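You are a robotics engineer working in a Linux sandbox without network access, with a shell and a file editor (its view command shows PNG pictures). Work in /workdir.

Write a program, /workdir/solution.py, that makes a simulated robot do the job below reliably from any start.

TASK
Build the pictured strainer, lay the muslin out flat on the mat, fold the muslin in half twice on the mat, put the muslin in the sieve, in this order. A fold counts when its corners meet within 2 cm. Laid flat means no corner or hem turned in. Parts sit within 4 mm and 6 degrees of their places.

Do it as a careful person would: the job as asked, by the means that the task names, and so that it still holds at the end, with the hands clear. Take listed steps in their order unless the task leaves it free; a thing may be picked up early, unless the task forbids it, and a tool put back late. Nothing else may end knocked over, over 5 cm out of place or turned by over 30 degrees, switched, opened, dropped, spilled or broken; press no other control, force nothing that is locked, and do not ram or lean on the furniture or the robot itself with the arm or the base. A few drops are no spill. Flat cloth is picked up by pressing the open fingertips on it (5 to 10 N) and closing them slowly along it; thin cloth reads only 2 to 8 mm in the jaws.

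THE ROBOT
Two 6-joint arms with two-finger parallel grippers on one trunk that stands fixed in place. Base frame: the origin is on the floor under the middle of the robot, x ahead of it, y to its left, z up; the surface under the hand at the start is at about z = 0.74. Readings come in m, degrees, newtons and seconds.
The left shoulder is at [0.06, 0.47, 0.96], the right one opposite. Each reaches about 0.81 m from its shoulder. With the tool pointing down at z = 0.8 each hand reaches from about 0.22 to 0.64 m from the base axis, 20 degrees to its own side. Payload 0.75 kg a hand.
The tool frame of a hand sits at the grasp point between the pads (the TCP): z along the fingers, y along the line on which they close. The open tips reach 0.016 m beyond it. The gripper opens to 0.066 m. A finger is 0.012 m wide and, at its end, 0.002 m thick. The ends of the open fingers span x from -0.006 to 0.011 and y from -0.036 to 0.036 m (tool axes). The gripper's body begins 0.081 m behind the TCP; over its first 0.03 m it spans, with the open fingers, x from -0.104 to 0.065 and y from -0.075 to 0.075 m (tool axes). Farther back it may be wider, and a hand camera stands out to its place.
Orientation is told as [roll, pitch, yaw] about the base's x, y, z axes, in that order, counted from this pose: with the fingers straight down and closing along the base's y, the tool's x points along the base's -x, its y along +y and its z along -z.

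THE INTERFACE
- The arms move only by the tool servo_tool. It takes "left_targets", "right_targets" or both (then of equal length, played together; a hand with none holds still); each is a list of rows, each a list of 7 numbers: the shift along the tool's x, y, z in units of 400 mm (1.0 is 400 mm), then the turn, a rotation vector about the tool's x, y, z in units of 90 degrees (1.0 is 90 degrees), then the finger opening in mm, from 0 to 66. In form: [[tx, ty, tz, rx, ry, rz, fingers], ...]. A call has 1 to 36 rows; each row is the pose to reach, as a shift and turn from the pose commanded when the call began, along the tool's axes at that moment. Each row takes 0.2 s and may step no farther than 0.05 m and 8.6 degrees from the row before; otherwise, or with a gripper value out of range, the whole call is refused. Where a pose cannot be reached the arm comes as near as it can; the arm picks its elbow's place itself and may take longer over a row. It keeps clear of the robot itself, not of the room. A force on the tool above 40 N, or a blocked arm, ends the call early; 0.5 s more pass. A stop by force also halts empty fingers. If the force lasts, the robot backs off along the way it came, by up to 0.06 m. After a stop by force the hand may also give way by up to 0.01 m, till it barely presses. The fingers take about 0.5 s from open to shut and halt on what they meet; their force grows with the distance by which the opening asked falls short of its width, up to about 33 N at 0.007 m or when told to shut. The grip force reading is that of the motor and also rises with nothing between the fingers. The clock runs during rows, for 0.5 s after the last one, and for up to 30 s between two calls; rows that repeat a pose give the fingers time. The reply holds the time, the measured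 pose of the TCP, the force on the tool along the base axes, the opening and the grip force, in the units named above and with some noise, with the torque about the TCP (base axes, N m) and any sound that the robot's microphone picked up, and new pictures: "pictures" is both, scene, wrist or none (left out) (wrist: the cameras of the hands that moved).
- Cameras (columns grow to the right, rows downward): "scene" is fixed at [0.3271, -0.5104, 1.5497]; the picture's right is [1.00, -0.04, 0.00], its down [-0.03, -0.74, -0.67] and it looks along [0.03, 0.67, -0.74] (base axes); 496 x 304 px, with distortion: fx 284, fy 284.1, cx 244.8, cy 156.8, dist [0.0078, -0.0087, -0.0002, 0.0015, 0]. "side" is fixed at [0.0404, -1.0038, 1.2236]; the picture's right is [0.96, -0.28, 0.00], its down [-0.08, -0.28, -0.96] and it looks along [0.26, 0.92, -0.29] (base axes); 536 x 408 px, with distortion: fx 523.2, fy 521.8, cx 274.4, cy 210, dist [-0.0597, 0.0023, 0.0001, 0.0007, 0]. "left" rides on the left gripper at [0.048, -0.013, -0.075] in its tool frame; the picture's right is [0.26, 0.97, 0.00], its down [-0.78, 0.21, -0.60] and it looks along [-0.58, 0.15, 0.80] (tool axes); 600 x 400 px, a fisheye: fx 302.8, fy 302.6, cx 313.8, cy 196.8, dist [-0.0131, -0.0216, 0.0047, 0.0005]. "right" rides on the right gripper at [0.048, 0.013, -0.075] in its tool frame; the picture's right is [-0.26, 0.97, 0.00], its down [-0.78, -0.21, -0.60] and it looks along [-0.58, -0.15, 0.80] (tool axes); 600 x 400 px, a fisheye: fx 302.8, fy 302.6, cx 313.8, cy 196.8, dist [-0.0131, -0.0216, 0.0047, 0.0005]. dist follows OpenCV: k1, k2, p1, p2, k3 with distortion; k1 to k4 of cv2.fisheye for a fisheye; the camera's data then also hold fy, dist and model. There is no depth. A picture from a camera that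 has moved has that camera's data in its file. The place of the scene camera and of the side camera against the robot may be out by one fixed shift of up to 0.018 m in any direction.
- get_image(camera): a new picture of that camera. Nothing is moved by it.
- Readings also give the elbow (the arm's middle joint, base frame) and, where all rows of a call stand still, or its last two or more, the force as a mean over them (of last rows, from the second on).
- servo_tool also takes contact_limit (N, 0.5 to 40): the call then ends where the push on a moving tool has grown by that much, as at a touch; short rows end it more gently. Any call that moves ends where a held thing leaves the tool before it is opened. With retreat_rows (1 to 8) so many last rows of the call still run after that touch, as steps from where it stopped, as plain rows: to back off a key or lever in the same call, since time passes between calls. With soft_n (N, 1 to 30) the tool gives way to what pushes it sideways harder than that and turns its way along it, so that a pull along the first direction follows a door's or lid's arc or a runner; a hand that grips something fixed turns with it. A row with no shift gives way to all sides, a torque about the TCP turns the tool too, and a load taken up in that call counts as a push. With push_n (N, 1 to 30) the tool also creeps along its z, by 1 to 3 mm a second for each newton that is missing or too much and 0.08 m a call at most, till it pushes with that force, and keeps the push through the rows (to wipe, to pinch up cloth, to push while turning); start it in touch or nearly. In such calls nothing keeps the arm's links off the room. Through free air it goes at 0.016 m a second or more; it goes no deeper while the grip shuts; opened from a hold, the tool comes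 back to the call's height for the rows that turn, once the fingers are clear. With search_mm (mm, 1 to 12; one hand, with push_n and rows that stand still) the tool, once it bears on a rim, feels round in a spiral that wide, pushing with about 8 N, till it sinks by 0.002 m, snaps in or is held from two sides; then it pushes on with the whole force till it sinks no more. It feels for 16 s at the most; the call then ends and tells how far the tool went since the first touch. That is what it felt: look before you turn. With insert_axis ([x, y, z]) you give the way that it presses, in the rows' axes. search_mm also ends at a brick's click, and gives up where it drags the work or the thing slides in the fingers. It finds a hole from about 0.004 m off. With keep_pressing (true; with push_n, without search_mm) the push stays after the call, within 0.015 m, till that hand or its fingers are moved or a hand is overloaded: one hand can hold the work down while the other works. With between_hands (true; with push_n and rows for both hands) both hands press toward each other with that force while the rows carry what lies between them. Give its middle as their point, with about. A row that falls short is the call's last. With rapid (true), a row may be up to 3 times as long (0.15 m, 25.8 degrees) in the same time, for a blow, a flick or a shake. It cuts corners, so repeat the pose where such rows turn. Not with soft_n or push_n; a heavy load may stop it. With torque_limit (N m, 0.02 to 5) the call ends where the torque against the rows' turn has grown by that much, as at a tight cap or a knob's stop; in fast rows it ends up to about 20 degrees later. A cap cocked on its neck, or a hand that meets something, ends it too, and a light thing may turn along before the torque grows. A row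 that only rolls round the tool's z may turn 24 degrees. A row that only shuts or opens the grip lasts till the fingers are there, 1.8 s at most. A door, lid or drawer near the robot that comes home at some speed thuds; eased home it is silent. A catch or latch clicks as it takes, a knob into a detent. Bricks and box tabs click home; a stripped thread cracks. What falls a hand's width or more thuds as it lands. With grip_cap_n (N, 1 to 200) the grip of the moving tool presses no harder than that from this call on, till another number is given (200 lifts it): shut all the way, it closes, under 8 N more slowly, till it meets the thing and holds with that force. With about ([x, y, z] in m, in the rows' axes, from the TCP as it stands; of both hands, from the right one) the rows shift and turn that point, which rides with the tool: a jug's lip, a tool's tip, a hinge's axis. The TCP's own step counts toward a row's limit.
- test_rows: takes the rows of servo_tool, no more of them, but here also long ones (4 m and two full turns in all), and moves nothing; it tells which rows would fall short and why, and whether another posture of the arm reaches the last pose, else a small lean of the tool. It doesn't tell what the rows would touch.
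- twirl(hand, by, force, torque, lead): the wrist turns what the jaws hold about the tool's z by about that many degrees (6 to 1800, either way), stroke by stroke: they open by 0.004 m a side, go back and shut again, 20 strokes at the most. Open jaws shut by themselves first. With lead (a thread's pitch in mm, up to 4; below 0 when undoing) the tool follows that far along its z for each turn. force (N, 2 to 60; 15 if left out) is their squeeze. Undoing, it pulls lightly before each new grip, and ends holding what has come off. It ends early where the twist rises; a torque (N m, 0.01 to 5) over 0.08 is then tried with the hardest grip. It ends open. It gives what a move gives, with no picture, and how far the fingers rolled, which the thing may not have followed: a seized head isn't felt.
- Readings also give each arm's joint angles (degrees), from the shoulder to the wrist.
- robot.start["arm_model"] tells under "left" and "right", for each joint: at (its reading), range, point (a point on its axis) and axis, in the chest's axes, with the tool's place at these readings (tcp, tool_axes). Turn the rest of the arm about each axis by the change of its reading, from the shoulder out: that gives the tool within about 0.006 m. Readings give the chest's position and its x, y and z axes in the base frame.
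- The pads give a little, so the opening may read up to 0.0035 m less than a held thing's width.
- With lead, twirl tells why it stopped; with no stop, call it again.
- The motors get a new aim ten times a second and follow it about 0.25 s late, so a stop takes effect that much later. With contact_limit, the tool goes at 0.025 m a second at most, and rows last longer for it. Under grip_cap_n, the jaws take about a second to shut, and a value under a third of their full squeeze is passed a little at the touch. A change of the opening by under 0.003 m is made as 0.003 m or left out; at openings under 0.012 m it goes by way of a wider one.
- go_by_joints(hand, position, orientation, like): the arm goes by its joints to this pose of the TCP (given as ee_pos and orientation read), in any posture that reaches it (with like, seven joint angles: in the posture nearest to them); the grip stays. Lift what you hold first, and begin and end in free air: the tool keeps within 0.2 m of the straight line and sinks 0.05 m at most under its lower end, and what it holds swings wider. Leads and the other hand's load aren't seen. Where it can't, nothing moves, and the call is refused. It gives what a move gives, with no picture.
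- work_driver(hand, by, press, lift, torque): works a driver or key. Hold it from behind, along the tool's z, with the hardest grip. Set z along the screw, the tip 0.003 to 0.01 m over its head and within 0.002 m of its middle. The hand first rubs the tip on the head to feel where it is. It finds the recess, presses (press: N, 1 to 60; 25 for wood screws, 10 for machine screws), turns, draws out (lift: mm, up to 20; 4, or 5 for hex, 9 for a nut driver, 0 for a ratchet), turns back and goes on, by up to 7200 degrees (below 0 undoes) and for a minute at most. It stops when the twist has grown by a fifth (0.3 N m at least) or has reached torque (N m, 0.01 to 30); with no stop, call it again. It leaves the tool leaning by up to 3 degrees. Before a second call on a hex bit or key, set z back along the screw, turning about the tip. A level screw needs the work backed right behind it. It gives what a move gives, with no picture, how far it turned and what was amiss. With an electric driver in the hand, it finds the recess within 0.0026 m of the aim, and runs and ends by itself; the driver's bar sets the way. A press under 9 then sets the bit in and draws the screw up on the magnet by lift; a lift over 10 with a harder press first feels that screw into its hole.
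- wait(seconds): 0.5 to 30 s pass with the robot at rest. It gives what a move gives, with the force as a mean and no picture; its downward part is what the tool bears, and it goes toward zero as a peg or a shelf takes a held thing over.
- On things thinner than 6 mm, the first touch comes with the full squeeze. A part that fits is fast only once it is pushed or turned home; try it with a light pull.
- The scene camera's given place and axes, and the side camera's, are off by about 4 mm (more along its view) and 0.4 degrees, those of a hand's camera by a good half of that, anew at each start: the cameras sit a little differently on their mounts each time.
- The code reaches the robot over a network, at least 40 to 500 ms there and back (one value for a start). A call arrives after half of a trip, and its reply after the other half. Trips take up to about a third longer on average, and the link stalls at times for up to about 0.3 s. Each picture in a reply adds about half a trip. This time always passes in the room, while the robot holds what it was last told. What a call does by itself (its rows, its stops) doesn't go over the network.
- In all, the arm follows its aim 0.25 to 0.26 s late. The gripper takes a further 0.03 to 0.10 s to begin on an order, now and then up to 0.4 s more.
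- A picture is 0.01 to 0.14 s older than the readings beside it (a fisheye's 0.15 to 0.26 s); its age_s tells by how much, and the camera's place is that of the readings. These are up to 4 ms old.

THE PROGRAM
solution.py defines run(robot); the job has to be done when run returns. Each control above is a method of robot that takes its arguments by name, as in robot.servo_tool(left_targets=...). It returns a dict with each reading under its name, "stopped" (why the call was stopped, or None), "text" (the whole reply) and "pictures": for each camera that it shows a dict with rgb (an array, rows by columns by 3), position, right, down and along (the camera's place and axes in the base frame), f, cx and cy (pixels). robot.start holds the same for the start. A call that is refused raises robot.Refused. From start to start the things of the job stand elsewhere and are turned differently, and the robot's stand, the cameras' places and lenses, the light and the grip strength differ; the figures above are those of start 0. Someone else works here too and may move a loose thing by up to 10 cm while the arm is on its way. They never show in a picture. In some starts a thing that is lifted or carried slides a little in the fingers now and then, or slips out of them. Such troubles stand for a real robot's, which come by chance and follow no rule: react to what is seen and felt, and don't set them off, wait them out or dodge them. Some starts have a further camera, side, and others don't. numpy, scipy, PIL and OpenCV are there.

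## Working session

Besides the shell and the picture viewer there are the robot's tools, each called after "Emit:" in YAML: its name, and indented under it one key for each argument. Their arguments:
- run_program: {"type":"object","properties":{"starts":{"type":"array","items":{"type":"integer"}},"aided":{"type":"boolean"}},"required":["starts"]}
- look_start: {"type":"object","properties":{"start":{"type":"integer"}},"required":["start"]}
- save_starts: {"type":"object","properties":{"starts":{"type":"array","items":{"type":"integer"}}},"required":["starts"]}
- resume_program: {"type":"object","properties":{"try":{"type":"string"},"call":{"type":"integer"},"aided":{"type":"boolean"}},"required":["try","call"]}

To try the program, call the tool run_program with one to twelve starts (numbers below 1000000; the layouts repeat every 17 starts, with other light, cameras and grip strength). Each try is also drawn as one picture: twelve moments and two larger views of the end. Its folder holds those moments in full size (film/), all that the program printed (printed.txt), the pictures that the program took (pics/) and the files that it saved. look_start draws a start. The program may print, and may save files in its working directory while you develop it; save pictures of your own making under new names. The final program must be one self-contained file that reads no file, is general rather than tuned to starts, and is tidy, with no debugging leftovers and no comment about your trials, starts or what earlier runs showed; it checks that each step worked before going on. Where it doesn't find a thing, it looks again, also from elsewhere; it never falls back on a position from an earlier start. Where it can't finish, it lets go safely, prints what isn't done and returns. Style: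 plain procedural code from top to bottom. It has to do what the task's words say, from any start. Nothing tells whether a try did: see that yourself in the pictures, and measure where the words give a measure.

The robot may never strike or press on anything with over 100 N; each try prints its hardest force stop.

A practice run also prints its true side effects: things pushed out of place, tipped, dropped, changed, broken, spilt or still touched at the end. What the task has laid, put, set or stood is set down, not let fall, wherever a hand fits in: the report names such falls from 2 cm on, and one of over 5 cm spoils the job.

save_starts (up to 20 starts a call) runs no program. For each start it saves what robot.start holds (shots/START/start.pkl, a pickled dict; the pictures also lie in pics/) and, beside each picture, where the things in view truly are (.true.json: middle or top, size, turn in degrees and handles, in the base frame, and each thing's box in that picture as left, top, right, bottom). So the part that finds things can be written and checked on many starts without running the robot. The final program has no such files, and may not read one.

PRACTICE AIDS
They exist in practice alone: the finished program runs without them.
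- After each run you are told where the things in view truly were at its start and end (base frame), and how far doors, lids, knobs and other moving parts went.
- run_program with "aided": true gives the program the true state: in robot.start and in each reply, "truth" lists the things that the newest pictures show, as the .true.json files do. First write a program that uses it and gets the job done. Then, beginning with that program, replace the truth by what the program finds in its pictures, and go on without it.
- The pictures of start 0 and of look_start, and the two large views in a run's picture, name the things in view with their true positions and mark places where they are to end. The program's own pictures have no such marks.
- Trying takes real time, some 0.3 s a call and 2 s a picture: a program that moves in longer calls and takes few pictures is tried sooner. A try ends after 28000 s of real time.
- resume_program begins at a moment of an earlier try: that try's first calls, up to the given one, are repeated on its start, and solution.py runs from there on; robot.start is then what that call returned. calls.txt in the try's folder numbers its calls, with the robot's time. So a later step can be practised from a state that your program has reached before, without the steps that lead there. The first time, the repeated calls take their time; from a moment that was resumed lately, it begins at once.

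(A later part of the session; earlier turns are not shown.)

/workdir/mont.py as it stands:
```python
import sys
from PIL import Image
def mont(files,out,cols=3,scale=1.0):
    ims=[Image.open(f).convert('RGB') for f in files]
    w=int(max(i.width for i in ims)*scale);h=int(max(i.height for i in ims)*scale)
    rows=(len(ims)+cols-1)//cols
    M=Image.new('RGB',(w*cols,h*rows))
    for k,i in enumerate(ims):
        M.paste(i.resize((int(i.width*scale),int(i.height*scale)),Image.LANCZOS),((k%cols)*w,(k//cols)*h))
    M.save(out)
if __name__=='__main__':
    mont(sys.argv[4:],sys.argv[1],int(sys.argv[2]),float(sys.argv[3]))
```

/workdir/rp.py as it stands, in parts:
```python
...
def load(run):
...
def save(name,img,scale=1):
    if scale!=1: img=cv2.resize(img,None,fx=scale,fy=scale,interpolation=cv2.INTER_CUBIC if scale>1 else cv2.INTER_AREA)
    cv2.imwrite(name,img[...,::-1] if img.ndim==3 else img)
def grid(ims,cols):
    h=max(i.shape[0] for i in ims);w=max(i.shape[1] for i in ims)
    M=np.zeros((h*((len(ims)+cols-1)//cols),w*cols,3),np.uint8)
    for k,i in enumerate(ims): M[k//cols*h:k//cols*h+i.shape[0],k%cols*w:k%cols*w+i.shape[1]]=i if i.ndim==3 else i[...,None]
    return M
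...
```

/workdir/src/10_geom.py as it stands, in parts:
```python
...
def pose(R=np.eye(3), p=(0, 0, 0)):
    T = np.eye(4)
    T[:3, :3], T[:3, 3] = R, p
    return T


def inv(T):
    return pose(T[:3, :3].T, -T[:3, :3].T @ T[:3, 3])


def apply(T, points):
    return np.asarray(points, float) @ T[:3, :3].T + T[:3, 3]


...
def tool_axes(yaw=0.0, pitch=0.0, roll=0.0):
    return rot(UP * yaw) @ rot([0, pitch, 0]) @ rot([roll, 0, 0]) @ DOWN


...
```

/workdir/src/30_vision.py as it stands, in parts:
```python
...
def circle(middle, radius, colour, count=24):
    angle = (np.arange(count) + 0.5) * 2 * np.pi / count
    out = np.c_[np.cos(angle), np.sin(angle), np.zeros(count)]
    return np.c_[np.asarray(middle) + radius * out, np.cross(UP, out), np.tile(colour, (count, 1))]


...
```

Emit:
run_program:
  starts: [0,1,2,3,4,5]
  aided: true

```text
start 0: the program ran to its end; ended at 134 s after 47 calls; force stops 0; side effects: none; picture: runs/008_start0/film.png
truly, at the start (base frame, m): strainer base middle [0.333, 0.348, 0.748], turned -89.0 degrees; drip dish middle [0.591, 0.543, 0.76], turned -85.0 degrees; catch can middle [0.506, 0.571, 0.774], turned -85.0 degrees; strainer post middle [0.512, 0.687, 0.81], turned -85.0 degrees; strainer post middle [0.516, 0.642, 0.81], turned -85.0 degrees; strainer post middle [0.571, 0.692, 0.81], turned -85.0 degrees; strainer post middle [0.575, 0.647, 0.81], turned -85.0 degrees; tin hopper middle [0.332, 0.662, 0.784], turned -89.0 degrees; sieve middle [0.544, 0.368, 0.757], turned -97.0 degrees; muslin middle [0.555, -0.253, 0.754], its own corners [[0.544, -0.183, 0.741], [0.49, -0.228, 0.741], [0.584, -0.291, 0.767], [0.629, -0.221, 0.741]], 22% lying open; mat top [0.409, 0.009, 0.744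], turned -74.0 degrees; sieve top [0.544, 0.368, 0.744], turned -97.0 degrees; mat middle [0.409, 0.009, 0.742], turned -74.0 degrees; hopper board middle [0.332, 0.662, 0.772], turned -89.0 degrees; leg board middle [0.549, 0.605, 0.75], turned -85.0 degrees
truly, at the end (base frame, m): strainer base middle [0.333, 0.348, 0.748], turned -89.0 degrees; drip dish middle [0.591, 0.543, 0.76], turned -85.0 degrees; catch can middle [0.506, 0.571, 0.774], turned -85.0 degrees; strainer post middle [0.512, 0.687, 0.81], turned -85.0 degrees; strainer post middle [0.516, 0.642, 0.81], turned -85.0 degrees; strainer post middle [0.571, 0.692, 0.81], turned -85.0 degrees; strainer post middle [0.575, 0.647, 0.81], turned -85.0 degrees; tin hopper middle [0.332, 0.662, 0.784], turned -89.0 degrees; sieve middle [0.544, 0.368, 0.757], turned -97.0 degrees; muslin middle [0.411, 0.024, 0.754], its own corners [[0.334, -0.079, 0.752], [0.347, -0.029, 0.745], [0.409, 0.147, 0.746], [0.408, 0.143, 0.759]], 38% lying open; mat top [0.409, 0.009, 0.744], turned -74.0 degrees; sieve top [0.544, 0.368, 0.744], turned -97.0 degrees; hopper board middle [0.332, 0.662, 0.772], turned -89.0 degrees; leg board middle [0.549, 0.605, 0.75], turned -85.0 degrees; mat middle [0.409, 0.009, 0.742], turned -74.0 degrees
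wall 379 cpu 1 .2]   cloth laid 2 [[0.334, -0.079, 0.752], [0.347, -0.029, 0.745], [0.409, 0.147, 0.746], [0.408, 0.143, 0.759]] 0.38 0.772 [0.052 0.187 0.014 0.234]

start 1: the program ran to its end; ended at 144 s after 47 calls; force stops 0; side effects: none; picture: runs/008_start1/film.png
truly, at the start (base frame, m): strainer base middle [0.338, 0.353, 0.748], turned -87.0 degrees; drip dish middle [0.583, 0.548, 0.76], turned -91.0 degrees; catch can middle [0.502, 0.585, 0.774], turned -91.0 degrees; strainer post middle [0.521, 0.7, 0.81], turned -91.0 degrees; strainer post middle [0.52, 0.655, 0.81], turned -91.0 degrees; strainer post middle [0.581, 0.699, 0.81], turned -91.0 degrees; strainer post middle [0.58, 0.654, 0.81], turned -91.0 degrees; tin hopper middle [0.335, 0.661, 0.784], turned -85.0 degrees; sieve middle [0.57, 0.355, 0.757], turned -97.0 degrees; muslin middle [0.555, -0.253, 0.754], its own corners [[0.544, -0.183, 0.741], [0.49, -0.228, 0.741], [0.584, -0.291, 0.767], [0.629, -0.221, 0.741]], 22% lying open; mat top [0.404, 0.049, 0.744], turned -87.0 degrees; sieve top [0.57, 0.355, 0.744], turned -97.0 degrees; mat middle [0.404, 0.049, 0.742], turned -87.0 degrees; hopper board middle [0.335, 0.661, 0.772], turned -85.0 degrees; leg board middle [0.549, 0.614, 0.75], turned -91.0 degrees
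truly, at the end (base frame, m): strainer base middle [0.338, 0.353, 0.748], turned -87.0 degrees; drip dish middle [0.583, 0.548, 0.76], turned -91.0 degrees; catch can middle [0.502, 0.585, 0.774], turned -91.0 degrees; strainer post middle [0.521, 0.7, 0.81], turned -91.0 degrees; strainer post middle [0.52, 0.655, 0.81], turned -91.0 degrees; strainer post middle [0.581, 0.699, 0.81], turned -91.0 degrees; strainer post middle [0.58, 0.654, 0.81], turned -91.0 degrees; tin hopper middle [0.335, 0.661, 0.784], turned -85.0 degrees; sieve middle [0.57, 0.355, 0.757], turned -97.0 degrees; muslin middle [0.373, 0.04, 0.755], its own corners [[0.38, -0.001, 0.745], [0.294, -0.086, 0.745], [0.364, 0.02, 0.745], [0.396, 0.189, 0.745]], 42% lying open; mat top [0.404, 0.049, 0.744], turned -87.0 degrees; sieve top [0.57, 0.355, 0.744], turned -97.0 degrees; hopper board middle [0.335, 0.661, 0.772], turned -85.0 degrees; mat middle [0.404, 0.049, 0.742], turned -87.0 degrees
wall 411 cpu 1 40.4]   cloth laid 2 [[0.38, -0.001, 0.745], [0.294, -0.086, 0.745], [0.364, 0.02, 0.745], [0.396, 0.189, 0.745]] 0.42 0.793 [0.121 0.127 0.172 0.191]

start 2: the program ran to its end; ended at 40 s after 16 calls; force stops 0; side effects: none; picture: runs/008_start2/film.png
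truly, at the start (base frame, m): strainer base middle [0.298, 0.404, 0.748], turned -93.0 degrees; drip dish middle [0.596, 0.55, 0.76], turned -85.0 degrees; catch can middle [0.511, 0.578, 0.774], turned -85.0 degrees; strainer post middle [0.517, 0.694, 0.81], turned -85.0 degrees; strainer post middle [0.521, 0.649, 0.81], turned -85.0 degrees; strainer post middle [0.577, 0.699, 0.81], turned -85.0 degrees; strainer post middle [0.581, 0.654, 0.81], turned -85.0 degrees; tin hopper middle [0.342, 0.697, 0.784], turned -93.0 degrees; sieve middle [0.535, 0.376, 0.757], turned -98.0 degrees; muslin middle [0.555, -0.253, 0.754], its own corners [[0.544, -0.183, 0.741], [0.49, -0.228, 0.741], [0.584, -0.291, 0.767], [0.629, -0.221, 0.741]], 22% lying open; mat top [0.41, 0.046, 0.744], turned -109.0 degrees; sieve top [0.535, 0.376, 0.744], turned -98.0 degrees; mat middle [0.41, 0.046, 0.742], turned -109.0 degrees; hopper board middle [0.342, 0.697, 0.772], turned -93.0 degrees; yellow t-shirt middle [0.542, 0.881, 0.773], its own corners (two of the hem, then the upper outer ends) [[0.557, 0.925, 0.741], [0.562, 0.87, 0.741], [0.561, 0.782, 0.741], [0.491, 0.926, 0.741]], the middle of its top edge [0.54, 0.851, 0.797], 19% lying open
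truly, at the end (base frame, m): strainer base middle [0.298, 0.404, 0.748], turned -93.0 degrees; drip dish middle [0.596, 0.55, 0.76], turned -85.0 degrees; catch can middle [0.511, 0.578, 0.774], turned -85.0 degrees; strainer post middle [0.517, 0.694, 0.81], turned -85.0 degrees; strainer post middle [0.521, 0.649, 0.81], turned -85.0 degrees; strainer post middle [0.577, 0.699, 0.81], turned -85.0 degrees; strainer post middle [0.581, 0.654, 0.81], turned -85.0 degrees; tin hopper middle [0.342, 0.697, 0.784], turned -93.0 degrees; sieve middle [0.535, 0.376, 0.757], turned -98.0 degrees; muslin middle [0.555, -0.253, 0.754], its own corners [[0.544, -0.183, 0.741], [0.49, -0.228, 0.741], [0.584, -0.291, 0.767], [0.629, -0.221, 0.741]], 22% lying open; mat top [0.41, 0.046, 0.744], turned -109.0 degrees; sieve top [0.535, 0.376, 0.744], turned -98.0 degrees; hopper board middle [0.342, 0.697, 0.772], turned -93.0 degrees; mat middle [0.41, 0.046, 0.742], turned -109.0 degrees
ns = {hand: lead_friction(w, hand, paths[hand]) for hand in goals}
                   ~~~~~~~~~~~~~^^^^^^^^^^^^^^^^^^^^^^
  File "solution.py", line 247, in lead_friction
    q = readings_for(w, hand, T, q)
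  File "solution.py", line 179, in readings_for
    raise GiveUp("the %s arm cannot reach %s" % (hand, np.round(T[:3, 3], 2)))
<run_path>.GiveUp: the right arm cannot reach [ 0.63 -0.24  0.81]

wall 73 cpu 1 _for
    raise GiveUp("the %s arm cannot reach %s" % (hand, np.round(T[:3, 3], 2)))
<run_path>.GiveUp: the right arm cannot reach [ 0.63 -0.24  0.81]

start 3: the program ran to its end; ended at 86 s after 34 calls; force stops 0; side effects: none; picture: runs/008_start3/film.png
truly, at the start (base frame, m): strainer base middle [0.322, 0.379, 0.748], turned -101.0 degrees; drip dish middle [0.576, 0.545, 0.76], turned -90.0 degrees; catch can middle [0.494, 0.58, 0.774], turned -90.0 degrees; strainer post middle [0.51, 0.695, 0.81], turned -90.0 degrees; strainer post middle [0.51, 0.65, 0.81], turned -90.0 degrees; strainer post middle [0.57, 0.695, 0.81], turned -90.0 degrees; strainer post middle [0.57, 0.65, 0.81], turned -90.0 degrees; tin hopper middle [0.322, 0.697, 0.784], turned -91.0 degrees; sieve middle [0.553, 0.385, 0.757], turned -94.0 degrees; muslin middle [0.555, -0.253, 0.754], its own corners [[0.544, -0.183, 0.741], [0.49, -0.228, 0.741], [0.584, -0.291, 0.767], [0.629, -0.221, 0.741]], 22% lying open; mat top [0.428, 0.028, 0.744], turned -97.0 degrees; sieve top [0.553, 0.385, 0.744], turned -94.0 degrees; mat middle [0.428, 0.028, 0.742], turned -97.0 degrees; hopper board middle [0.322, 0.697, 0.772], turned -91.0 degrees; leg board middle [0.54, 0.61, 0.75], turned -90.0 degrees
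truly, at the end (base frame, m): strainer base middle [0.322, 0.379, 0.748], turned -101.0 degrees; drip dish middle [0.576, 0.545, 0.76], turned -90.0 degrees; catch can middle [0.494, 0.58, 0.774], turned -90.0 degrees; strainer post middle [0.51, 0.695, 0.81], turned -90.0 degrees; strainer post middle [0.51, 0.65, 0.81], turned -90.0 degrees; strainer post middle [0.57, 0.695, 0.81], turned -90.0 degrees; strainer post middle [0.57, 0.65, 0.81], turned -90.0 degrees; tin hopper middle [0.322, 0.697, 0.784], turned -91.0 degrees; sieve middle [0.553, 0.385, 0.757], turned -94.0 degrees; muslin middle [0.555, -0.237, 0.753], its own corners [[0.538, -0.167, 0.741], [0.488, -0.222, 0.741], [0.585, -0.271, 0.764], [0.63, -0.198, 0.741]], 23% lying open; mat top [0.428, 0.028, 0.744], turned -97.0 degrees; sieve top [0.553, 0.385, 0.744], turned -94.0 degrees; hopper board middle [0.322, 0.697, 0.772], turned -91.0 degrees; mat middle [0.428, 0.028, 0.742], turned -97.0 degrees; leg board middle [0.54, 0.61, 0.75], turned -90.0 degrees
ans = {hand: lead_friction(w, hand, paths[hand]) for hand in goals}
                   ~~~~~~~~~~~~~^^^^^^^^^^^^^^^^^^^^^^
  File "solution.py", line 247, in lead_friction
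    q = readings_for(w, hand, T, q)
  File "solution.py", line 179, in readings_for
    raise GiveUp("the %s arm cannot reach %s" % (hand, np.round(T[:3, 3], 2)))
<run_path>.GiveUp: the left arm cannot reach [ 0.47 -0.03  0.87]

wall 165 cpu 1 s_for
    raise GiveUp("the %s arm cannot reach %s" % (hand, np.round(T[:3, 3], 2)))
<run_path>.GiveUp: the left arm cannot reach [ 0.47 -0.03  0.87]

start 4: the program ran to its end; ended at 128 s after 47 calls; force stops 0; side effects: none; picture: runs/008_start4/film.png
truly, at the start (base frame, m): strainer base middle [0.309, 0.37, 0.748], turned -89.0 degrees; drip dish middle [0.579, 0.554, 0.76], turned -90.0 degrees; catch can middle [0.497, 0.589, 0.774], turned -90.0 degrees; strainer post middle [0.513, 0.704, 0.81], turned -90.0 degrees; strainer post middle [0.513, 0.659, 0.81], turned -90.0 degrees; strainer post middle [0.573, 0.704, 0.81], turned -90.0 degrees; strainer post middle [0.573, 0.659, 0.81], turned -90.0 degrees; tin hopper middle [0.344, 0.689, 0.784], turned -92.0 degrees; sieve middle [0.535, 0.37, 0.757], turned -85.0 degrees; muslin middle [0.555, -0.253, 0.754], its own corners [[0.544, -0.183, 0.741], [0.49, -0.228, 0.741], [0.584, -0.291, 0.767], [0.629, -0.221, 0.741]], 22% lying open; mat top [0.417, 0.051, 0.744], turned -101.0 degrees; sieve top [0.535, 0.37, 0.744], turned -85.0 degrees; mat middle [0.417, 0.051, 0.742], turned -101.0 degrees; leg board middle [0.543, 0.619, 0.75], turned -90.0 degrees; hopper board middle [0.344, 0.689, 0.772], turned -92.0 degrees
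truly, at the end (base frame, m): strainer base middle [0.309, 0.37, 0.748], turned -89.0 degrees; drip dish middle [0.579, 0.554, 0.76], turned -90.0 degrees; catch can middle [0.497, 0.589, 0.774], turned -90.0 degrees; strainer post middle [0.513, 0.704, 0.81], turned -90.0 degrees; strainer post middle [0.513, 0.659, 0.81], turned -90.0 degrees; strainer post middle [0.573, 0.704, 0.81], turned -90.0 degrees; strainer post middle [0.573, 0.659, 0.81], turned -90.0 degrees; tin hopper middle [0.344, 0.689, 0.784], turned -92.0 degrees; sieve middle [0.535, 0.37, 0.757], turned -85.0 degrees; muslin middle [0.398, 0.034, 0.755], its own corners [[0.373, 0.027, 0.745], [0.371, -0.089, 0.745], [0.339, 0.004, 0.745], [0.42, 0.191, 0.749]], 40% lying open; mat top [0.417, 0.051, 0.744], turned -101.0 degrees; sieve top [0.535, 0.37, 0.744], turned -85.0 degrees; hopper board middle [0.344, 0.689, 0.772], turned -92.0 degrees; mat middle [0.417, 0.051, 0.742], turned -101.0 degrees
truly, parts that move: gift box right back ear turns from 90 (shut) to 0 (open) degrees: 0 at the start, 0 to 0 on the way, 0 at the end
wall 385 cpu 1 124.6]   cloth laid 2 [[0.373, 0.027, 0.745], [0.371, -0.089, 0.745], [0.339, 0.004, 0.745], [0.42, 0.191, 0.749]] 0.4 0.779 [0.116 0.098 0.204 0.171]

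start 5: the program ran to its end; ended at 41 s after 16 calls; force stops 0; side effects: none; picture: runs/008_start5/film.png
truly, at the start (base frame, m): strainer base middle [0.332, 0.385, 0.748], turned -89.0 degrees; drip dish middle [0.584, 0.542, 0.76], turned -94.0 degrees; catch can middle [0.504, 0.583, 0.774], turned -94.0 degrees; strainer post middle [0.528, 0.697, 0.81], turned -94.0 degrees; strainer post middle [0.525, 0.652, 0.81], turned -94.0 degrees; strainer post middle [0.588, 0.692, 0.81], turned -94.0 degrees; strainer post middle [0.585, 0.647, 0.81], turned -94.0 degrees; tin hopper middle [0.314, 0.655, 0.784], turned -90.0 degrees; sieve middle [0.532, 0.363, 0.757], turned -87.0 degrees; muslin middle [0.555, -0.253, 0.754], its own corners [[0.544, -0.183, 0.741], [0.49, -0.228, 0.741], [0.584, -0.291, 0.767], [0.629, -0.221, 0.741]], 22% lying open; mat top [0.396, 0.011, 0.744], turned -77.0 degrees; sieve top [0.532, 0.363, 0.744], turned -87.0 degrees; mat middle [0.396, 0.011, 0.742], turned -77.0 degrees; hopper board middle [0.314, 0.655, 0.772], turned -90.0 degrees; yellow t-shirt middle [0.542, 0.881, 0.773], its own corners (two of the hem, then the upper outer ends) [[0.557, 0.925, 0.741], [0.562, 0.87, 0.741], [0.561, 0.782, 0.741], [0.491, 0.926, 0.741]], the middle of its top edge [0.54, 0.851, 0.797], 19% lying open
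truly, at the end (base frame, m): strainer base middle [0.332, 0.385, 0.748], turned -89.0 degrees; drip dish middle [0.584, 0.542, 0.76], turned -94.0 degrees; catch can middle [0.504, 0.583, 0.774], turned -94.0 degrees; strainer post middle [0.528, 0.697, 0.81], turned -94.0 degrees; strainer post middle [0.525, 0.652, 0.81], turned -94.0 degrees; strainer post middle [0.588, 0.692, 0.81], turned -94.0 degrees; strainer post middle [0.585, 0.647, 0.81], turned -94.0 degrees; tin hopper middle [0.314, 0.655, 0.784], turned -90.0 degrees; sieve middle [0.532, 0.363, 0.757], turned -87.0 degrees; muslin middle [0.555, -0.253, 0.754], its own corners [[0.544, -0.183, 0.741], [0.49, -0.228, 0.741], [0.584, -0.291, 0.767], [0.629, -0.221, 0.741]], 22% lying open; mat top [0.396, 0.011, 0.744], turned -77.0 degrees; sieve top [0.532, 0.363, 0.744], turned -87.0 degrees; hopper board middle [0.314, 0.655, 0.772], turned -90.0 degrees; mat middle [0.396, 0.011, 0.742], turned -77.0 degrees
ns = {hand: lead_friction(w, hand, paths[hand]) for hand in goals}
                   ~~~~~~~~~~~~~^^^^^^^^^^^^^^^^^^^^^^
  File "solution.py", line 247, in lead_friction
    q = readings_for(w, hand, T, q)
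  File "solution.py", line 179, in readings_for
    raise GiveUp("the %s arm cannot reach %s" % (hand, np.round(T[:3, 3], 2)))
<run_path>.GiveUp: the right arm cannot reach [ 0.63 -0.24  0.81]

wall 76 cpu 1 _for
    raise GiveUp("the %s arm cannot reach %s" % (hand, np.round(T[:3, 3], 2)))
<run_path>.GiveUp: the right arm cannot reach [ 0.63 -0.24  0.81]
```

```bash
cd /workdir; for s in 0 1 3 4; do echo == $s; grep -v "^  File\|^    " runs/008_start$s/log.txt | cut -c1-200 | grep -v turn; done; ls runs/008_start1/pics | grep png | tr '\n' ' '
```

```text
== 0
[  4   5.4] observe mat right True 82 0.99 4.4 [0.409  0.009  0.744  0.2794]
[  6   9.7] observe mat right True 74 0.99 2.2 [0.409  0.009  0.744  0.2785]
[  8  16.2] observe mat right True 75 1.0 1.8 [0.409  0.009  0.744  0.2811]
[ 11  23.4] observe mat left True 76 0.97 1.4 [0.409  0.009  0.744  0.2813]
[ 13  28.2] observe mat left True 73 0.99 1.8 [0.409  0.009  0.744  0.2821]
[ 15  34.9] observe mat left True 63 1.0 1.3 [0.409  0.009  0.744  0.2833]
[ 18  45.0] before right [1.0226 0.2596 4.4027]
[ 19  46.7] pressed right [4.6604 2.2381 4.3451] [-3.8  -2.13  2.72]
[ 20  49.6] shut right [6.4584 5.0454 3.9897] [-3.98 -2.42  6.7 ] 0.001
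[ 21  51.8] lifted right 0.001
[ 21  51.8]   cloth lifted [[0.539, -0.168, 0.741], [0.475, -0.218, 0.741], [0.571, -0.276, 0.765], [0.63, -0.214, 0.741]] 0.24 0.785 [0.081 0.115 0.089 0.102]
[ 22  56.5]   cloth hang [[0.435, -0.002, 0.997], [0.448, -0.011, 0.973], [0.368, -0.091, 0.814], [0.377, -0.057, 0.831]] 0.14 1.078 [0.029 0.195 0.039 0.184]
[ 33  85.8]   cloth laid 1 [[0.45, -0.09, 0.745], [0.406, -0.047, 0.752], [0.322, 0.07, 0.745], [0.326, 0.055, 0.747]] 0.37 0.774 [0.062 0.144 0.016 0.191]
[ 36  96.0] before left [-0.7592 -0.3161  1.9725]
[ 37  97.8] pressed left [ 0.6966 -2.2859  1.8279] [-2.16  3.07  4.08]
[ 38 100.7] shut left [ 2.8236 -5.0703  1.8751] [-1.14  2.14  6.89] 0.0021
[ 39 102.9] lifted left 0.0021
[ 39 102.9]   cloth lifted [[0.45, -0.091, 0.745], [0.406, -0.041, 0.754], [0.329, 0.065, 0.765], [0.326, 0.061, 0.78]] 0.38 0.78 [0.067 0.131 0.016 0.199]
[ 40 106.5]   cloth hang [[0.326, 0.042, 0.864], [0.324, 0.056, 0.879], [0.423, 0.05, 1.072], [0.416, 0.05, 1.087]] 0.12 1.087 [0.021 0.217 0.017 0.241]
[ 41 109.5]   cloth hang [[0.335, 0.046, 0.862], [0.338, 0.07, 0.876], [0.423, 0.05, 1.074], [0.416, 0.05, 1.089]] 0.12 1.089 [0.028 0.216 0.017 0.241]
[ 46 130.2]   cloth laid 2 [[0.334, -0.079, 0.752], [0.347, -0.029, 0.745], [0.409, 0.147, 0.746], [0.408, 0.143, 0.759]] 0.38 0.772 [0.052 0.187 0.014 0.234]
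== 1
[  4   5.3] observe mat right True 83 1.0 3.7 [0.404  0.0491 0.744  0.0522]
[  6   9.7] observe mat right True 78 1.0 3.5 [0.404  0.0491 0.744  0.0506]
[  8  16.2] observe mat right True 72 1.0 2.2 [0.404  0.0491 0.744  0.0493]
[ 11  23.1] observe mat left True 79 1.0 0.9 [0.404  0.0491 0.744  0.0492]
[ 13  27.9] observe mat left True 77 1.0 0.7 [0.4041 0.0491 0.744  0.049 ]
[ 15  34.6] observe mat left True 70 1.0 0.1 [0.4041 0.0491 0.744  0.0494]
[ 18  44.4] before right [0.0466 0.9285 2.1548]
[ 19  46.2] pressed right [4.3666 3.461  1.446 ] [-1.29 -0.58  1.52]
[ 20  48.1] shut right [6.1844 2.9633 1.3698] [-1.93 -1.41  6.58] 0.0015
[ 21  50.2] lifted right 0.0015
[ 21  50.2]   cloth lifted [[0.547, -0.18, 0.741], [0.478, -0.217, 0.762], [0.578, -0.29, 0.764], [0.632, -0.223, 0.741]] 0.24 0.789 [0.081 0.124 0.089 0.095]
[ 22  54.7]   cloth hang [[0.442, -0.002, 0.886], [0.401, -0.047, 1.074], [0.44, -0.104, 0.906], [0.398, -0.111, 0.815]] 0.15 1.088 [0.198 0.182 0.1   0.137]
[ 33  95.6]   cloth laid 1 [[0.377, 0.044, 0.748], [0.428, -0.124, 0.768], [0.337, 0.023, 0.745], [0.289, 0.103, 0.745]] 0.37 0.771 [0.177 0.174 0.093 0.106]
[ 36 105.7] before left [-0.1161  1.6821 -1.5178]
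[ 37 107.5] pressed left [ 0.1959  1.2621 -1.6096] [-0.75  1.3   7.02]
[ 38 110.8] shut left [ 1.2238 -1.1882 -1.6738] [-0.64  1.65  6.03] 0.0015
[ 39 112.9] lifted left 0.0015
[ 39 112.9]   cloth lifted [[0.376, 0.047, 0.746], [0.414, -0.123, 0.769], [0.337, 0.023, 0.745], [0.29, 0.096, 0.776]] 0.38 0.786 [0.176 0.167 0.092 0.103]
[ 40 116.6]   cloth hang [[0.398, 0.107, 0.868], [0.382, 0.018, 0.78], [0.36, 0.128, 0.899], [0.419, 0.047, 1.08]] 0.17 1.088 [0.126 0.164 0.207 0.221]
[ 41 119.9]   cloth hang [[0.409, 0.097, 0.863], [0.388, -0.007, 0.781], [0.378, 0.124, 0.893], [0.42, 0.047, 1.079]] 0.17 1.088 [0.134 0.173 0.206 0.222]
[ 46 140.4]   cloth laid 2 [[0.38, -0.001, 0.745], [0.294, -0.086, 0.745], [0.364, 0.02, 0.745], [0.396, 0.189, 0.745]] 0.42 0.793 [0.121 0.127 0.172 0.191]
== 3
[  4   5.6] observe mat right True 77 0.96 6.4 [ 0.428   0.028   0.744  -0.1229]
[  6   9.8] observe mat right True 74 1.0 2.8 [ 0.428   0.0279  0.744  -0.1242]
[  8  16.1] observe mat right True 65 1.0 1.6 [ 0.4279  0.0279  0.744  -0.1246]
[ 11  22.7] observe mat left True 76 0.99 4.0 [ 0.4279  0.028   0.744  -0.1246]
[ 13  27.2] observe mat left True 75 1.0 4.7 [ 0.4278  0.028   0.744  -0.1226]
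[ 15  33.8] observe mat left True 72 0.99 12.9 [ 0.4278  0.0279  0.744  -0.1167]
[ 18  43.3] before right [ 0.0367 -0.3451  3.6722]
[ 19  44.9] pressed right [3.3378 2.0723 2.6643] [0.97 0.32 3.22]
[ 20  47.0] shut right [6.0359 3.5237 2.296 ] [-2.84 -2.12  4.91] 0.0
[ 21  49.0] lifted right 0.0
[ 21  49.0]   cloth lifted [[0.538, -0.167, 0.741], [0.488, -0.222, 0.741], [0.585, -0.271, 0.764], [0.63, -0.198, 0.741]] 0.23 0.788 [0.074 0.111 0.089 0.097]
[ 22  53.6]   cloth hang [[0.538, -0.167, 0.741], [0.488, -0.222, 0.741], [0.585, -0.271, 0.764], [0.63, -0.198, 0.741]] 0.23 0.788 [0.074 0.111 0.089 0.097]
[ 33  82.6]   cloth laid 1 [[0.538, -0.167, 0.741], [0.488, -0.222, 0.741], [0.585, -0.271, 0.764], [0.63, -0.198, 0.741]] 0.23 0.788 [0.074 0.111 0.089 0.097]
[ 34  85.7] no lean left [ 0.5439 -0.1797  0.741 ] 0.4381
Traceback (most recent call last):
<run_path>.GiveUp: the left arm cannot reach [ 0.47 -0.03  0.87]

== 4
[  4   5.0] observe mat right True 78 0.99 4.0 [ 0.417   0.051   0.744  -0.1938]
[  6   9.0] observe mat right True 76 1.0 1.7 [ 0.417   0.051   0.744  -0.1939]
[  8  15.1] observe mat right True 66 1.0 0.2 [ 0.417   0.051   0.744  -0.1941]
[ 11  21.7] observe mat left True 78 0.99 2.3 [ 0.417  0.051  0.744 -0.193]
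[ 13  26.1] observe mat left True 78 1.0 4.5 [ 0.4169  0.051   0.744  -0.1924]
[ 15  32.5] observe mat left True 76 1.0 2.0 [ 0.4169  0.051   0.744  -0.1896]
[ 18  41.6] before right [2.194  0.7071 5.1471]
[ 19  43.2] pressed right [6.1801 2.8594 4.4477] [-1.8  -0.82  4.72]
[ 20  49.8] shut right [8.1235 2.9019 4.6288] [-2.44 -1.31  7.59] 0.0035
[ 21  51.8] lifted right 0.0016
[ 21  51.8]   cloth lifted [[0.549, -0.178, 0.741], [0.481, -0.222, 0.751], [0.582, -0.289, 0.764], [0.633, -0.223, 0.741]] 0.24 0.783 [0.082 0.122 0.087 0.095]
[ 22  56.2]   cloth hang [[0.44, -0.002, 0.88], [0.41, -0.047, 1.069], [0.407, -0.106, 0.896], [0.385, -0.083, 0.806]] 0.13 1.084 [0.197 0.183 0.095 0.123]
[ 33  85.6]   cloth laid 1 [[0.379, 0.02, 0.749], [0.447, -0.122, 0.764], [0.384, 0.047, 0.747], [0.416, 0.129, 0.748]] 0.32 0.787 [0.158 0.181 0.088 0.115]
[ 36  94.1] before left [-1.0021  1.6353  2.5425]
[ 37  95.7] pressed left [-0.8026  1.5365  2.6425] [-3.06  4.72  7.01]
[ 38  98.7] shut left [ 1.0893 -2.9243  2.2266] [-1.6   1.31  7.41] 0.0016
[ 39 100.7] lifted left 0.0016
[ 39 100.7]   cloth lifted [[0.379, 0.026, 0.749], [0.437, -0.126, 0.766], [0.386, 0.058, 0.756], [0.42, 0.117, 0.788]] 0.32 0.788 [0.164 0.191 0.075 0.107]
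[ 40 104.1]   cloth hang [[0.432, 0.107, 0.873], [0.451, 0.027, 0.771], [0.324, 0.076, 0.875], [0.427, 0.05, 1.094]] 0.17 1.094 [0.131 0.171 0.243 0.228]
[ 41 106.8]   cloth hang [[0.414, 0.089, 0.871], [0.456, 0.008, 0.772], [0.339, 0.019, 0.869], [0.427, 0.049, 1.093]] 0.16 1.093 [0.135 0.152 0.243 0.226]
[ 46 124.6]   cloth laid 2 [[0.373, 0.027, 0.745], [0.371, -0.089, 0.745], [0.339, 0.004, 0.745], [0.42, 0.191, 0.749]] 0.4 0.779 [0.116 0.098 0.204 0.171]
000_left.png 000_right.png 000_scene.png 000_side.png 005_right.png 007_right.png 010_right.png 014_left.png 016_left.png 019_left.png 027_right.png 028_scene.png 030_left.png 033_left.png 035_left.png 042_scene.png 043_left.png 051_left.png 053_scene.png 054_right.png 060_scene.png 061_right.png 
```

```bash
cd /workdir && f(){ d=runs/008_start$1/pics; ls $d/*left.png | tail -n 5 | head -4; ls $d/*left.png | tail -n 1;  ls $d/*right.png | tail -n 2; }; python3 mont.py v/a.png 4 0.8 $(f 1) runs/008_start1/pics/027_right.png $(f 4) $(ls runs/008_start4/pics/*right.png | tail -n 3 | head -1)
```

```text
(no output)
```

View /workdir/v/a.png

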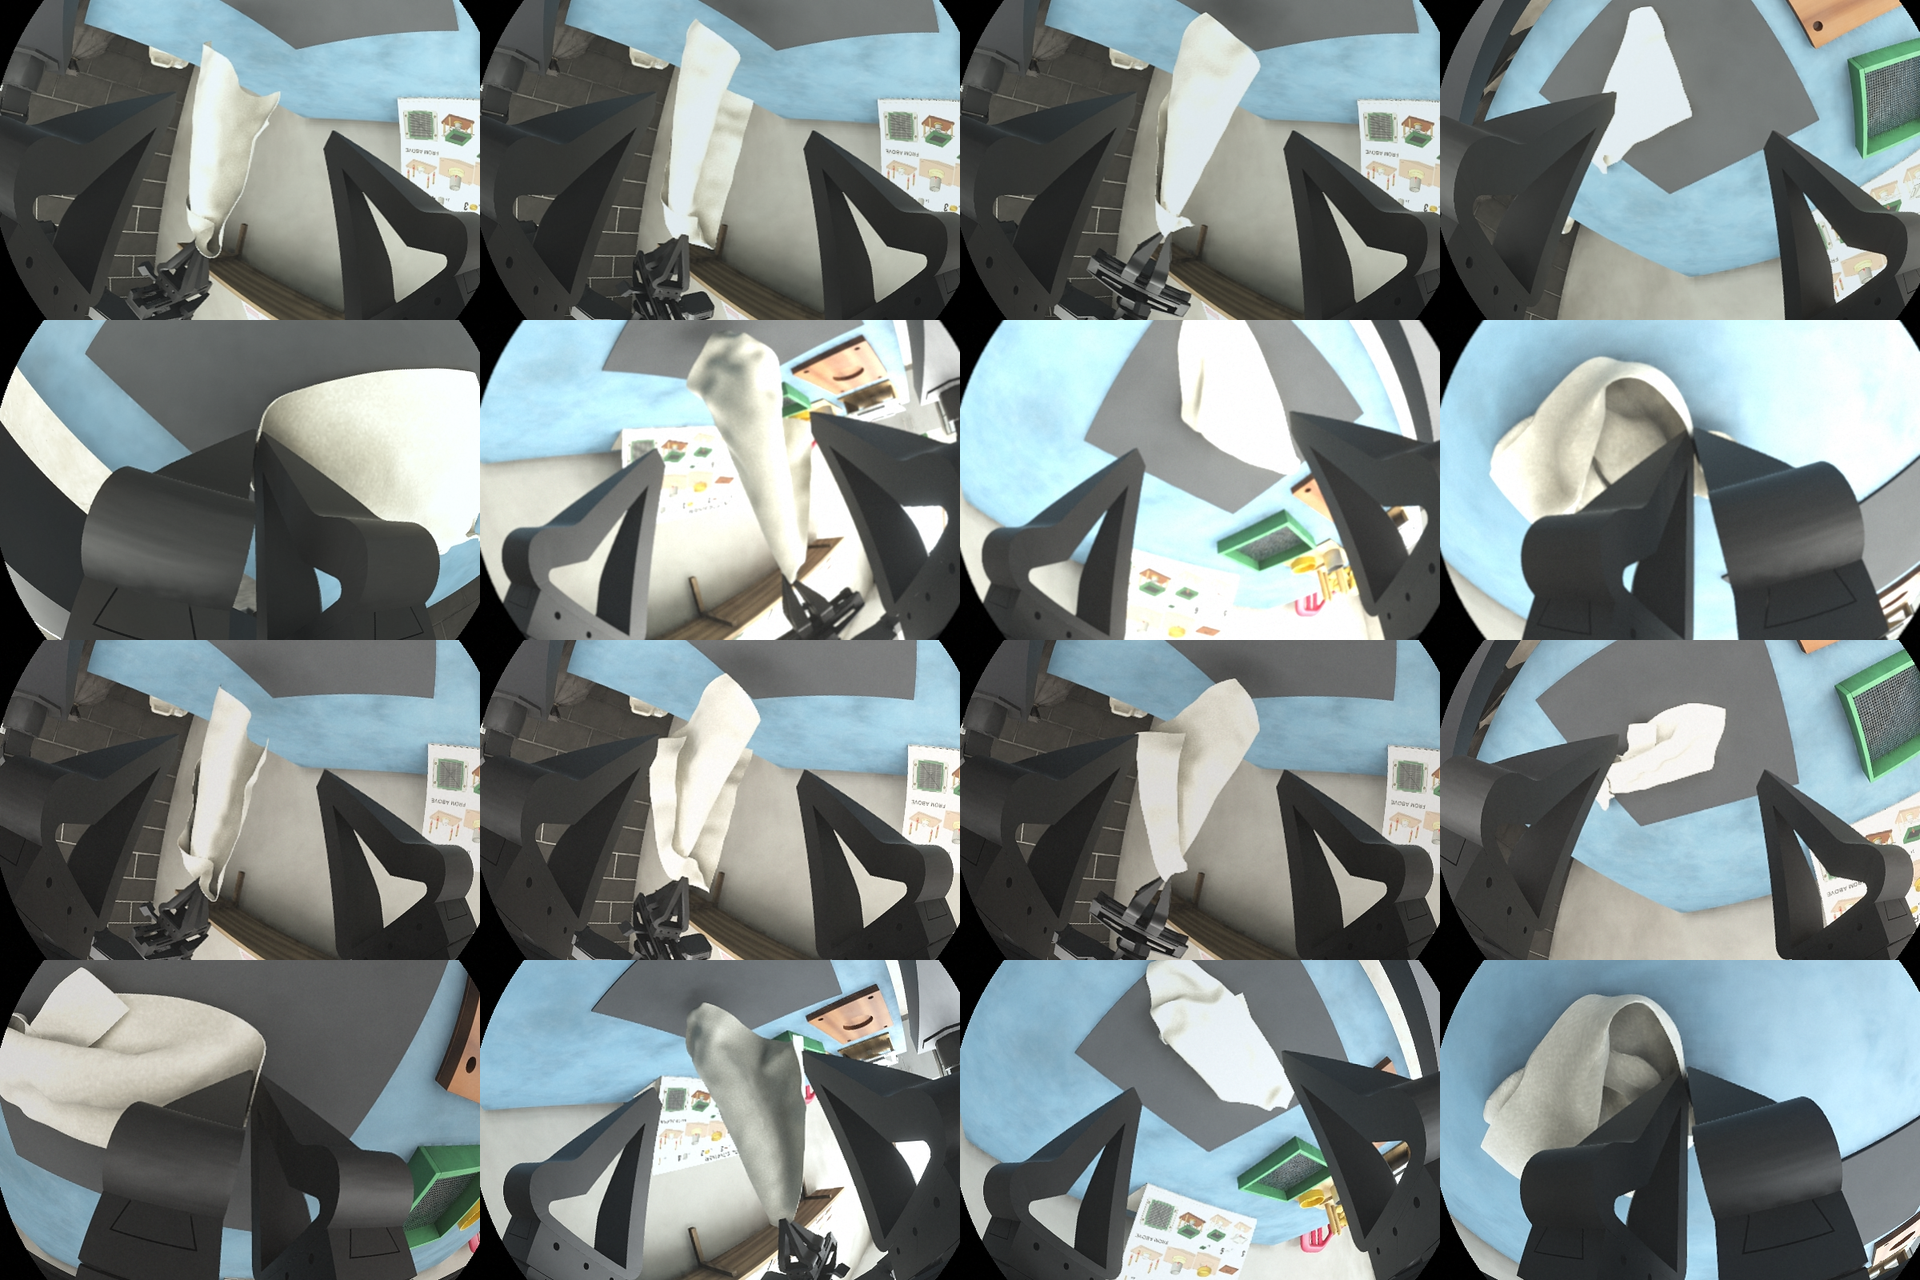

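```bash
cd /workdir && python3 - <<'EOF'
from rp import *
ims=[]
def crop(f,x,y,s=110,z=4):
    im=cv2.imread(f)[...,::-1];im=np.pad(im,((s,s),(s,s),(0,0)))[y+s//2:y+s//2+s,x+s//2:x+s//2+s]
    return cv2.resize(im,None,fx=z,fy=z,interpolation=cv2.INTER_CUBIC)
g=lambda s,c:sorted(glob.glob(f'runs/008_start{s}/pics/*{c}.png'))
L=g(1,'left');R=g(1,'right')
ims+=[crop(L[-5],255,290),crop(L[-4],255,280),crop(L[-3],260,275),crop(R[-2],320,60,130,3.38)]
L=g(4,'left');R=g(4,'right')
ims+=[crop(L[-5],255,290),crop(L[-4],255,285),crop(L[-3],260,275),crop(R[-2],300,90,130,3.38)]
ims+=[crop(L[-2],230,170),crop(R[-1],290,50,130,3.38),crop(R[-1],370,150)]
R=g(0,'right');ims+=[crop(R[-1],300,120,240,1.83)]
save('v/a.png',grid(ims,4))
EOF
```

```text
(no output)
```

View /workdir/v/a.png

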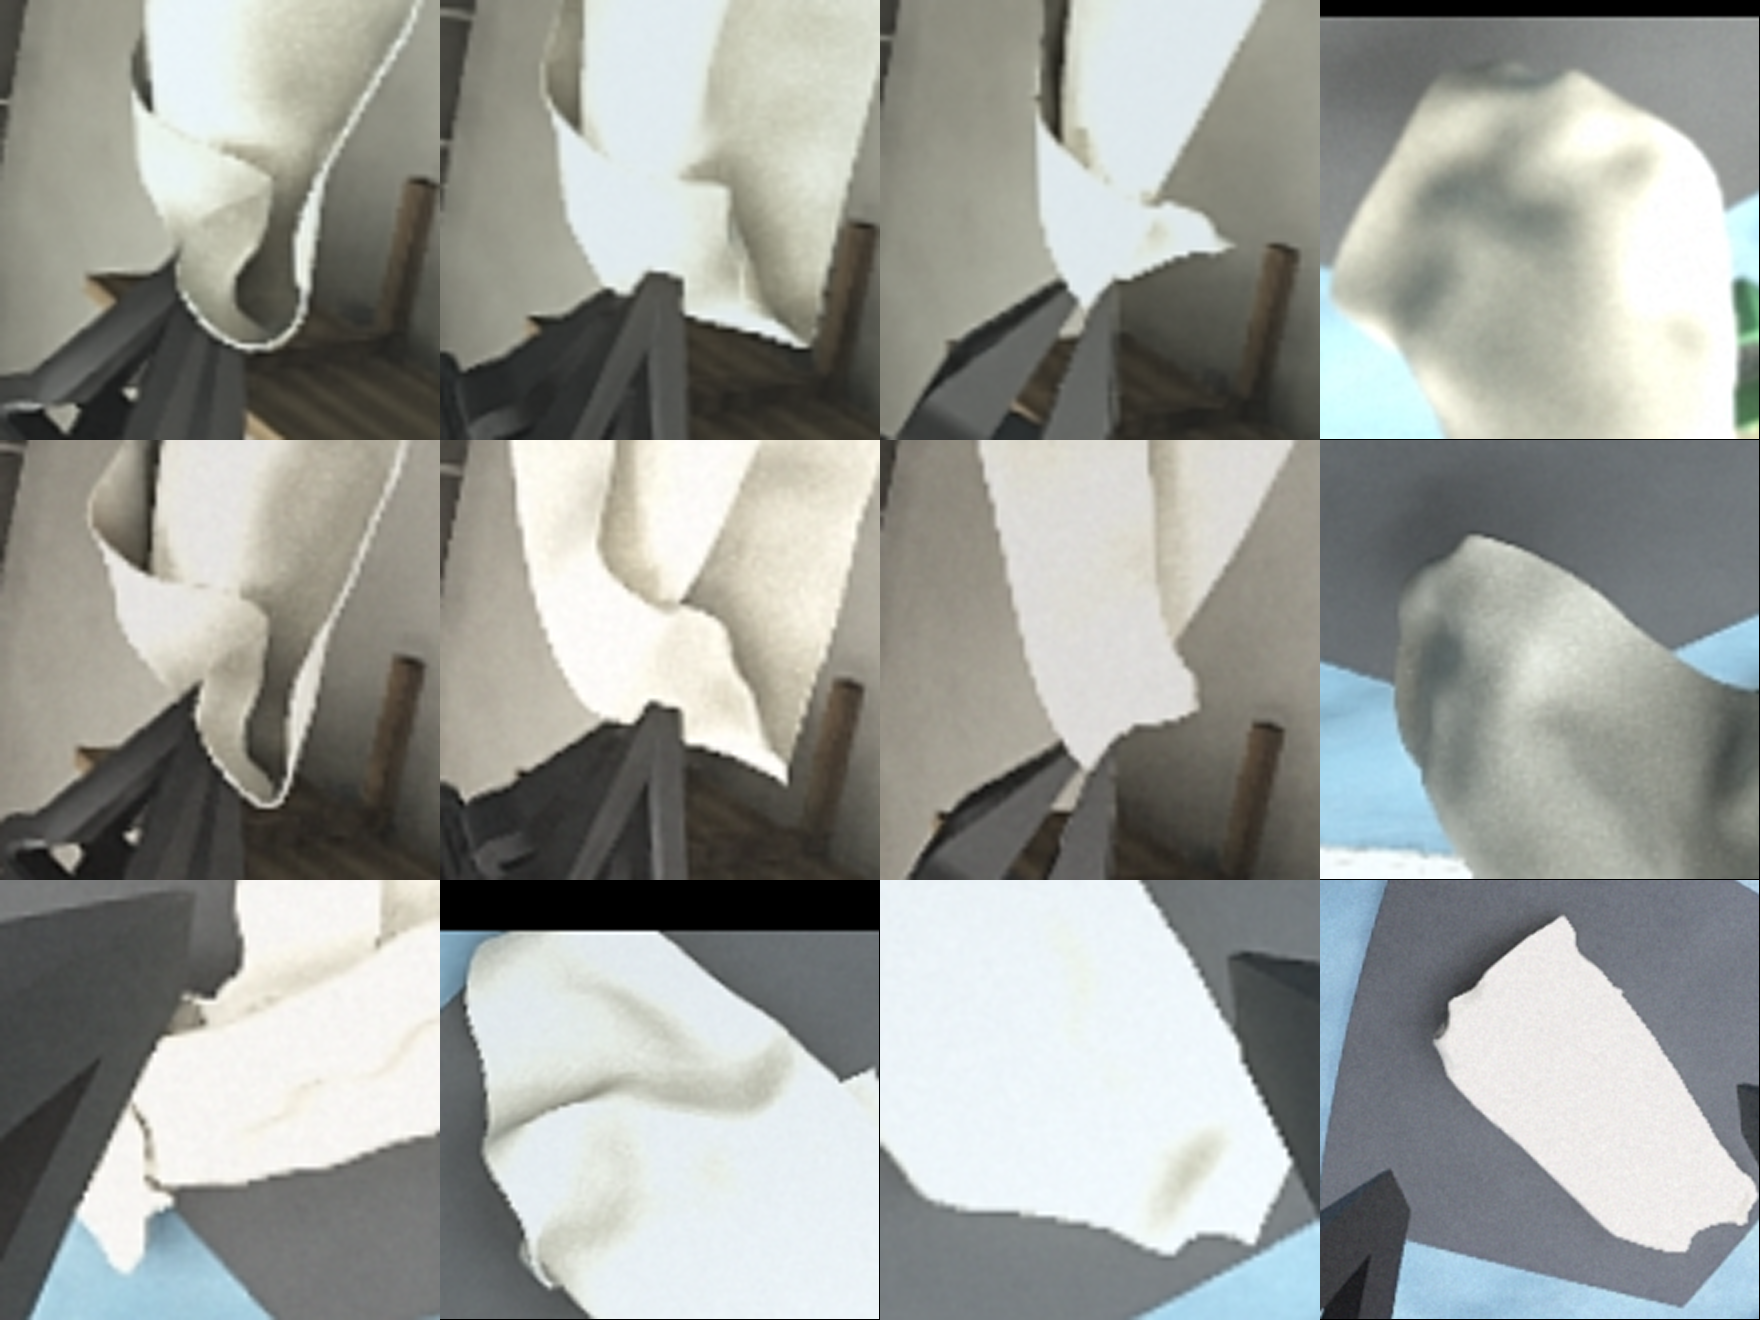

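```bash
cd /workdir && python3 - <<'EOF'
from rp import *
ims=[]
for s in (0,1,2,3,4,5,6,7,8,9,10,11):
    st=pickle.load(open(f'shots/{s}/start.pkl','rb'));p=st['pictures']['side']
    R=np.c_[p['right'],p['down'],p['along']];Tc=pose(R,p['position'])
    r,pi,y=np.radians(st['right_orientation']);T=pose(tool_axes(y,pi,r),st['right_ee_pos'])
    def px(P):
        q=apply(inv(Tc),apply(T,P));return cv2.projectPoints(q,np.zeros(3),np.zeros(3),np.array([[p['f'],0,p['cx']],[0,p['fy'],p['cy']],[0,0,1]]),np.array(p['dist'],float))[0][:,0]
    c=px([[0,0,-.1]])[0];S=int(.17*p['f']/np.linalg.norm(T[:3,3]-p['position']));z=240/S
    im=cv2.warpAffine(p['rgb'],np.array([[z,0,240-z*c[0]],[0,z,240-z*c[1]]]),(480,480),flags=cv2.INTER_CUBIC)
    im=(255*(im/255.)**.6).astype(np.uint8)
    for zz in(0,-.081,-.111,-.2):
        P=px([[x,0,zz] for x in(-.104,0,.065)]+[[0,-.075,zz],[0,.075,zz]])
        for k,u in enumerate(P): cv2.circle(im,tuple(((u-c)*z+240).astype(int)),2,(255,0,0) if k<3 else (0,255,0),-1)
    ims.append(im)
save('v/a.png',grid(ims[:8],4))
EOF
```

```text
(no output)
```

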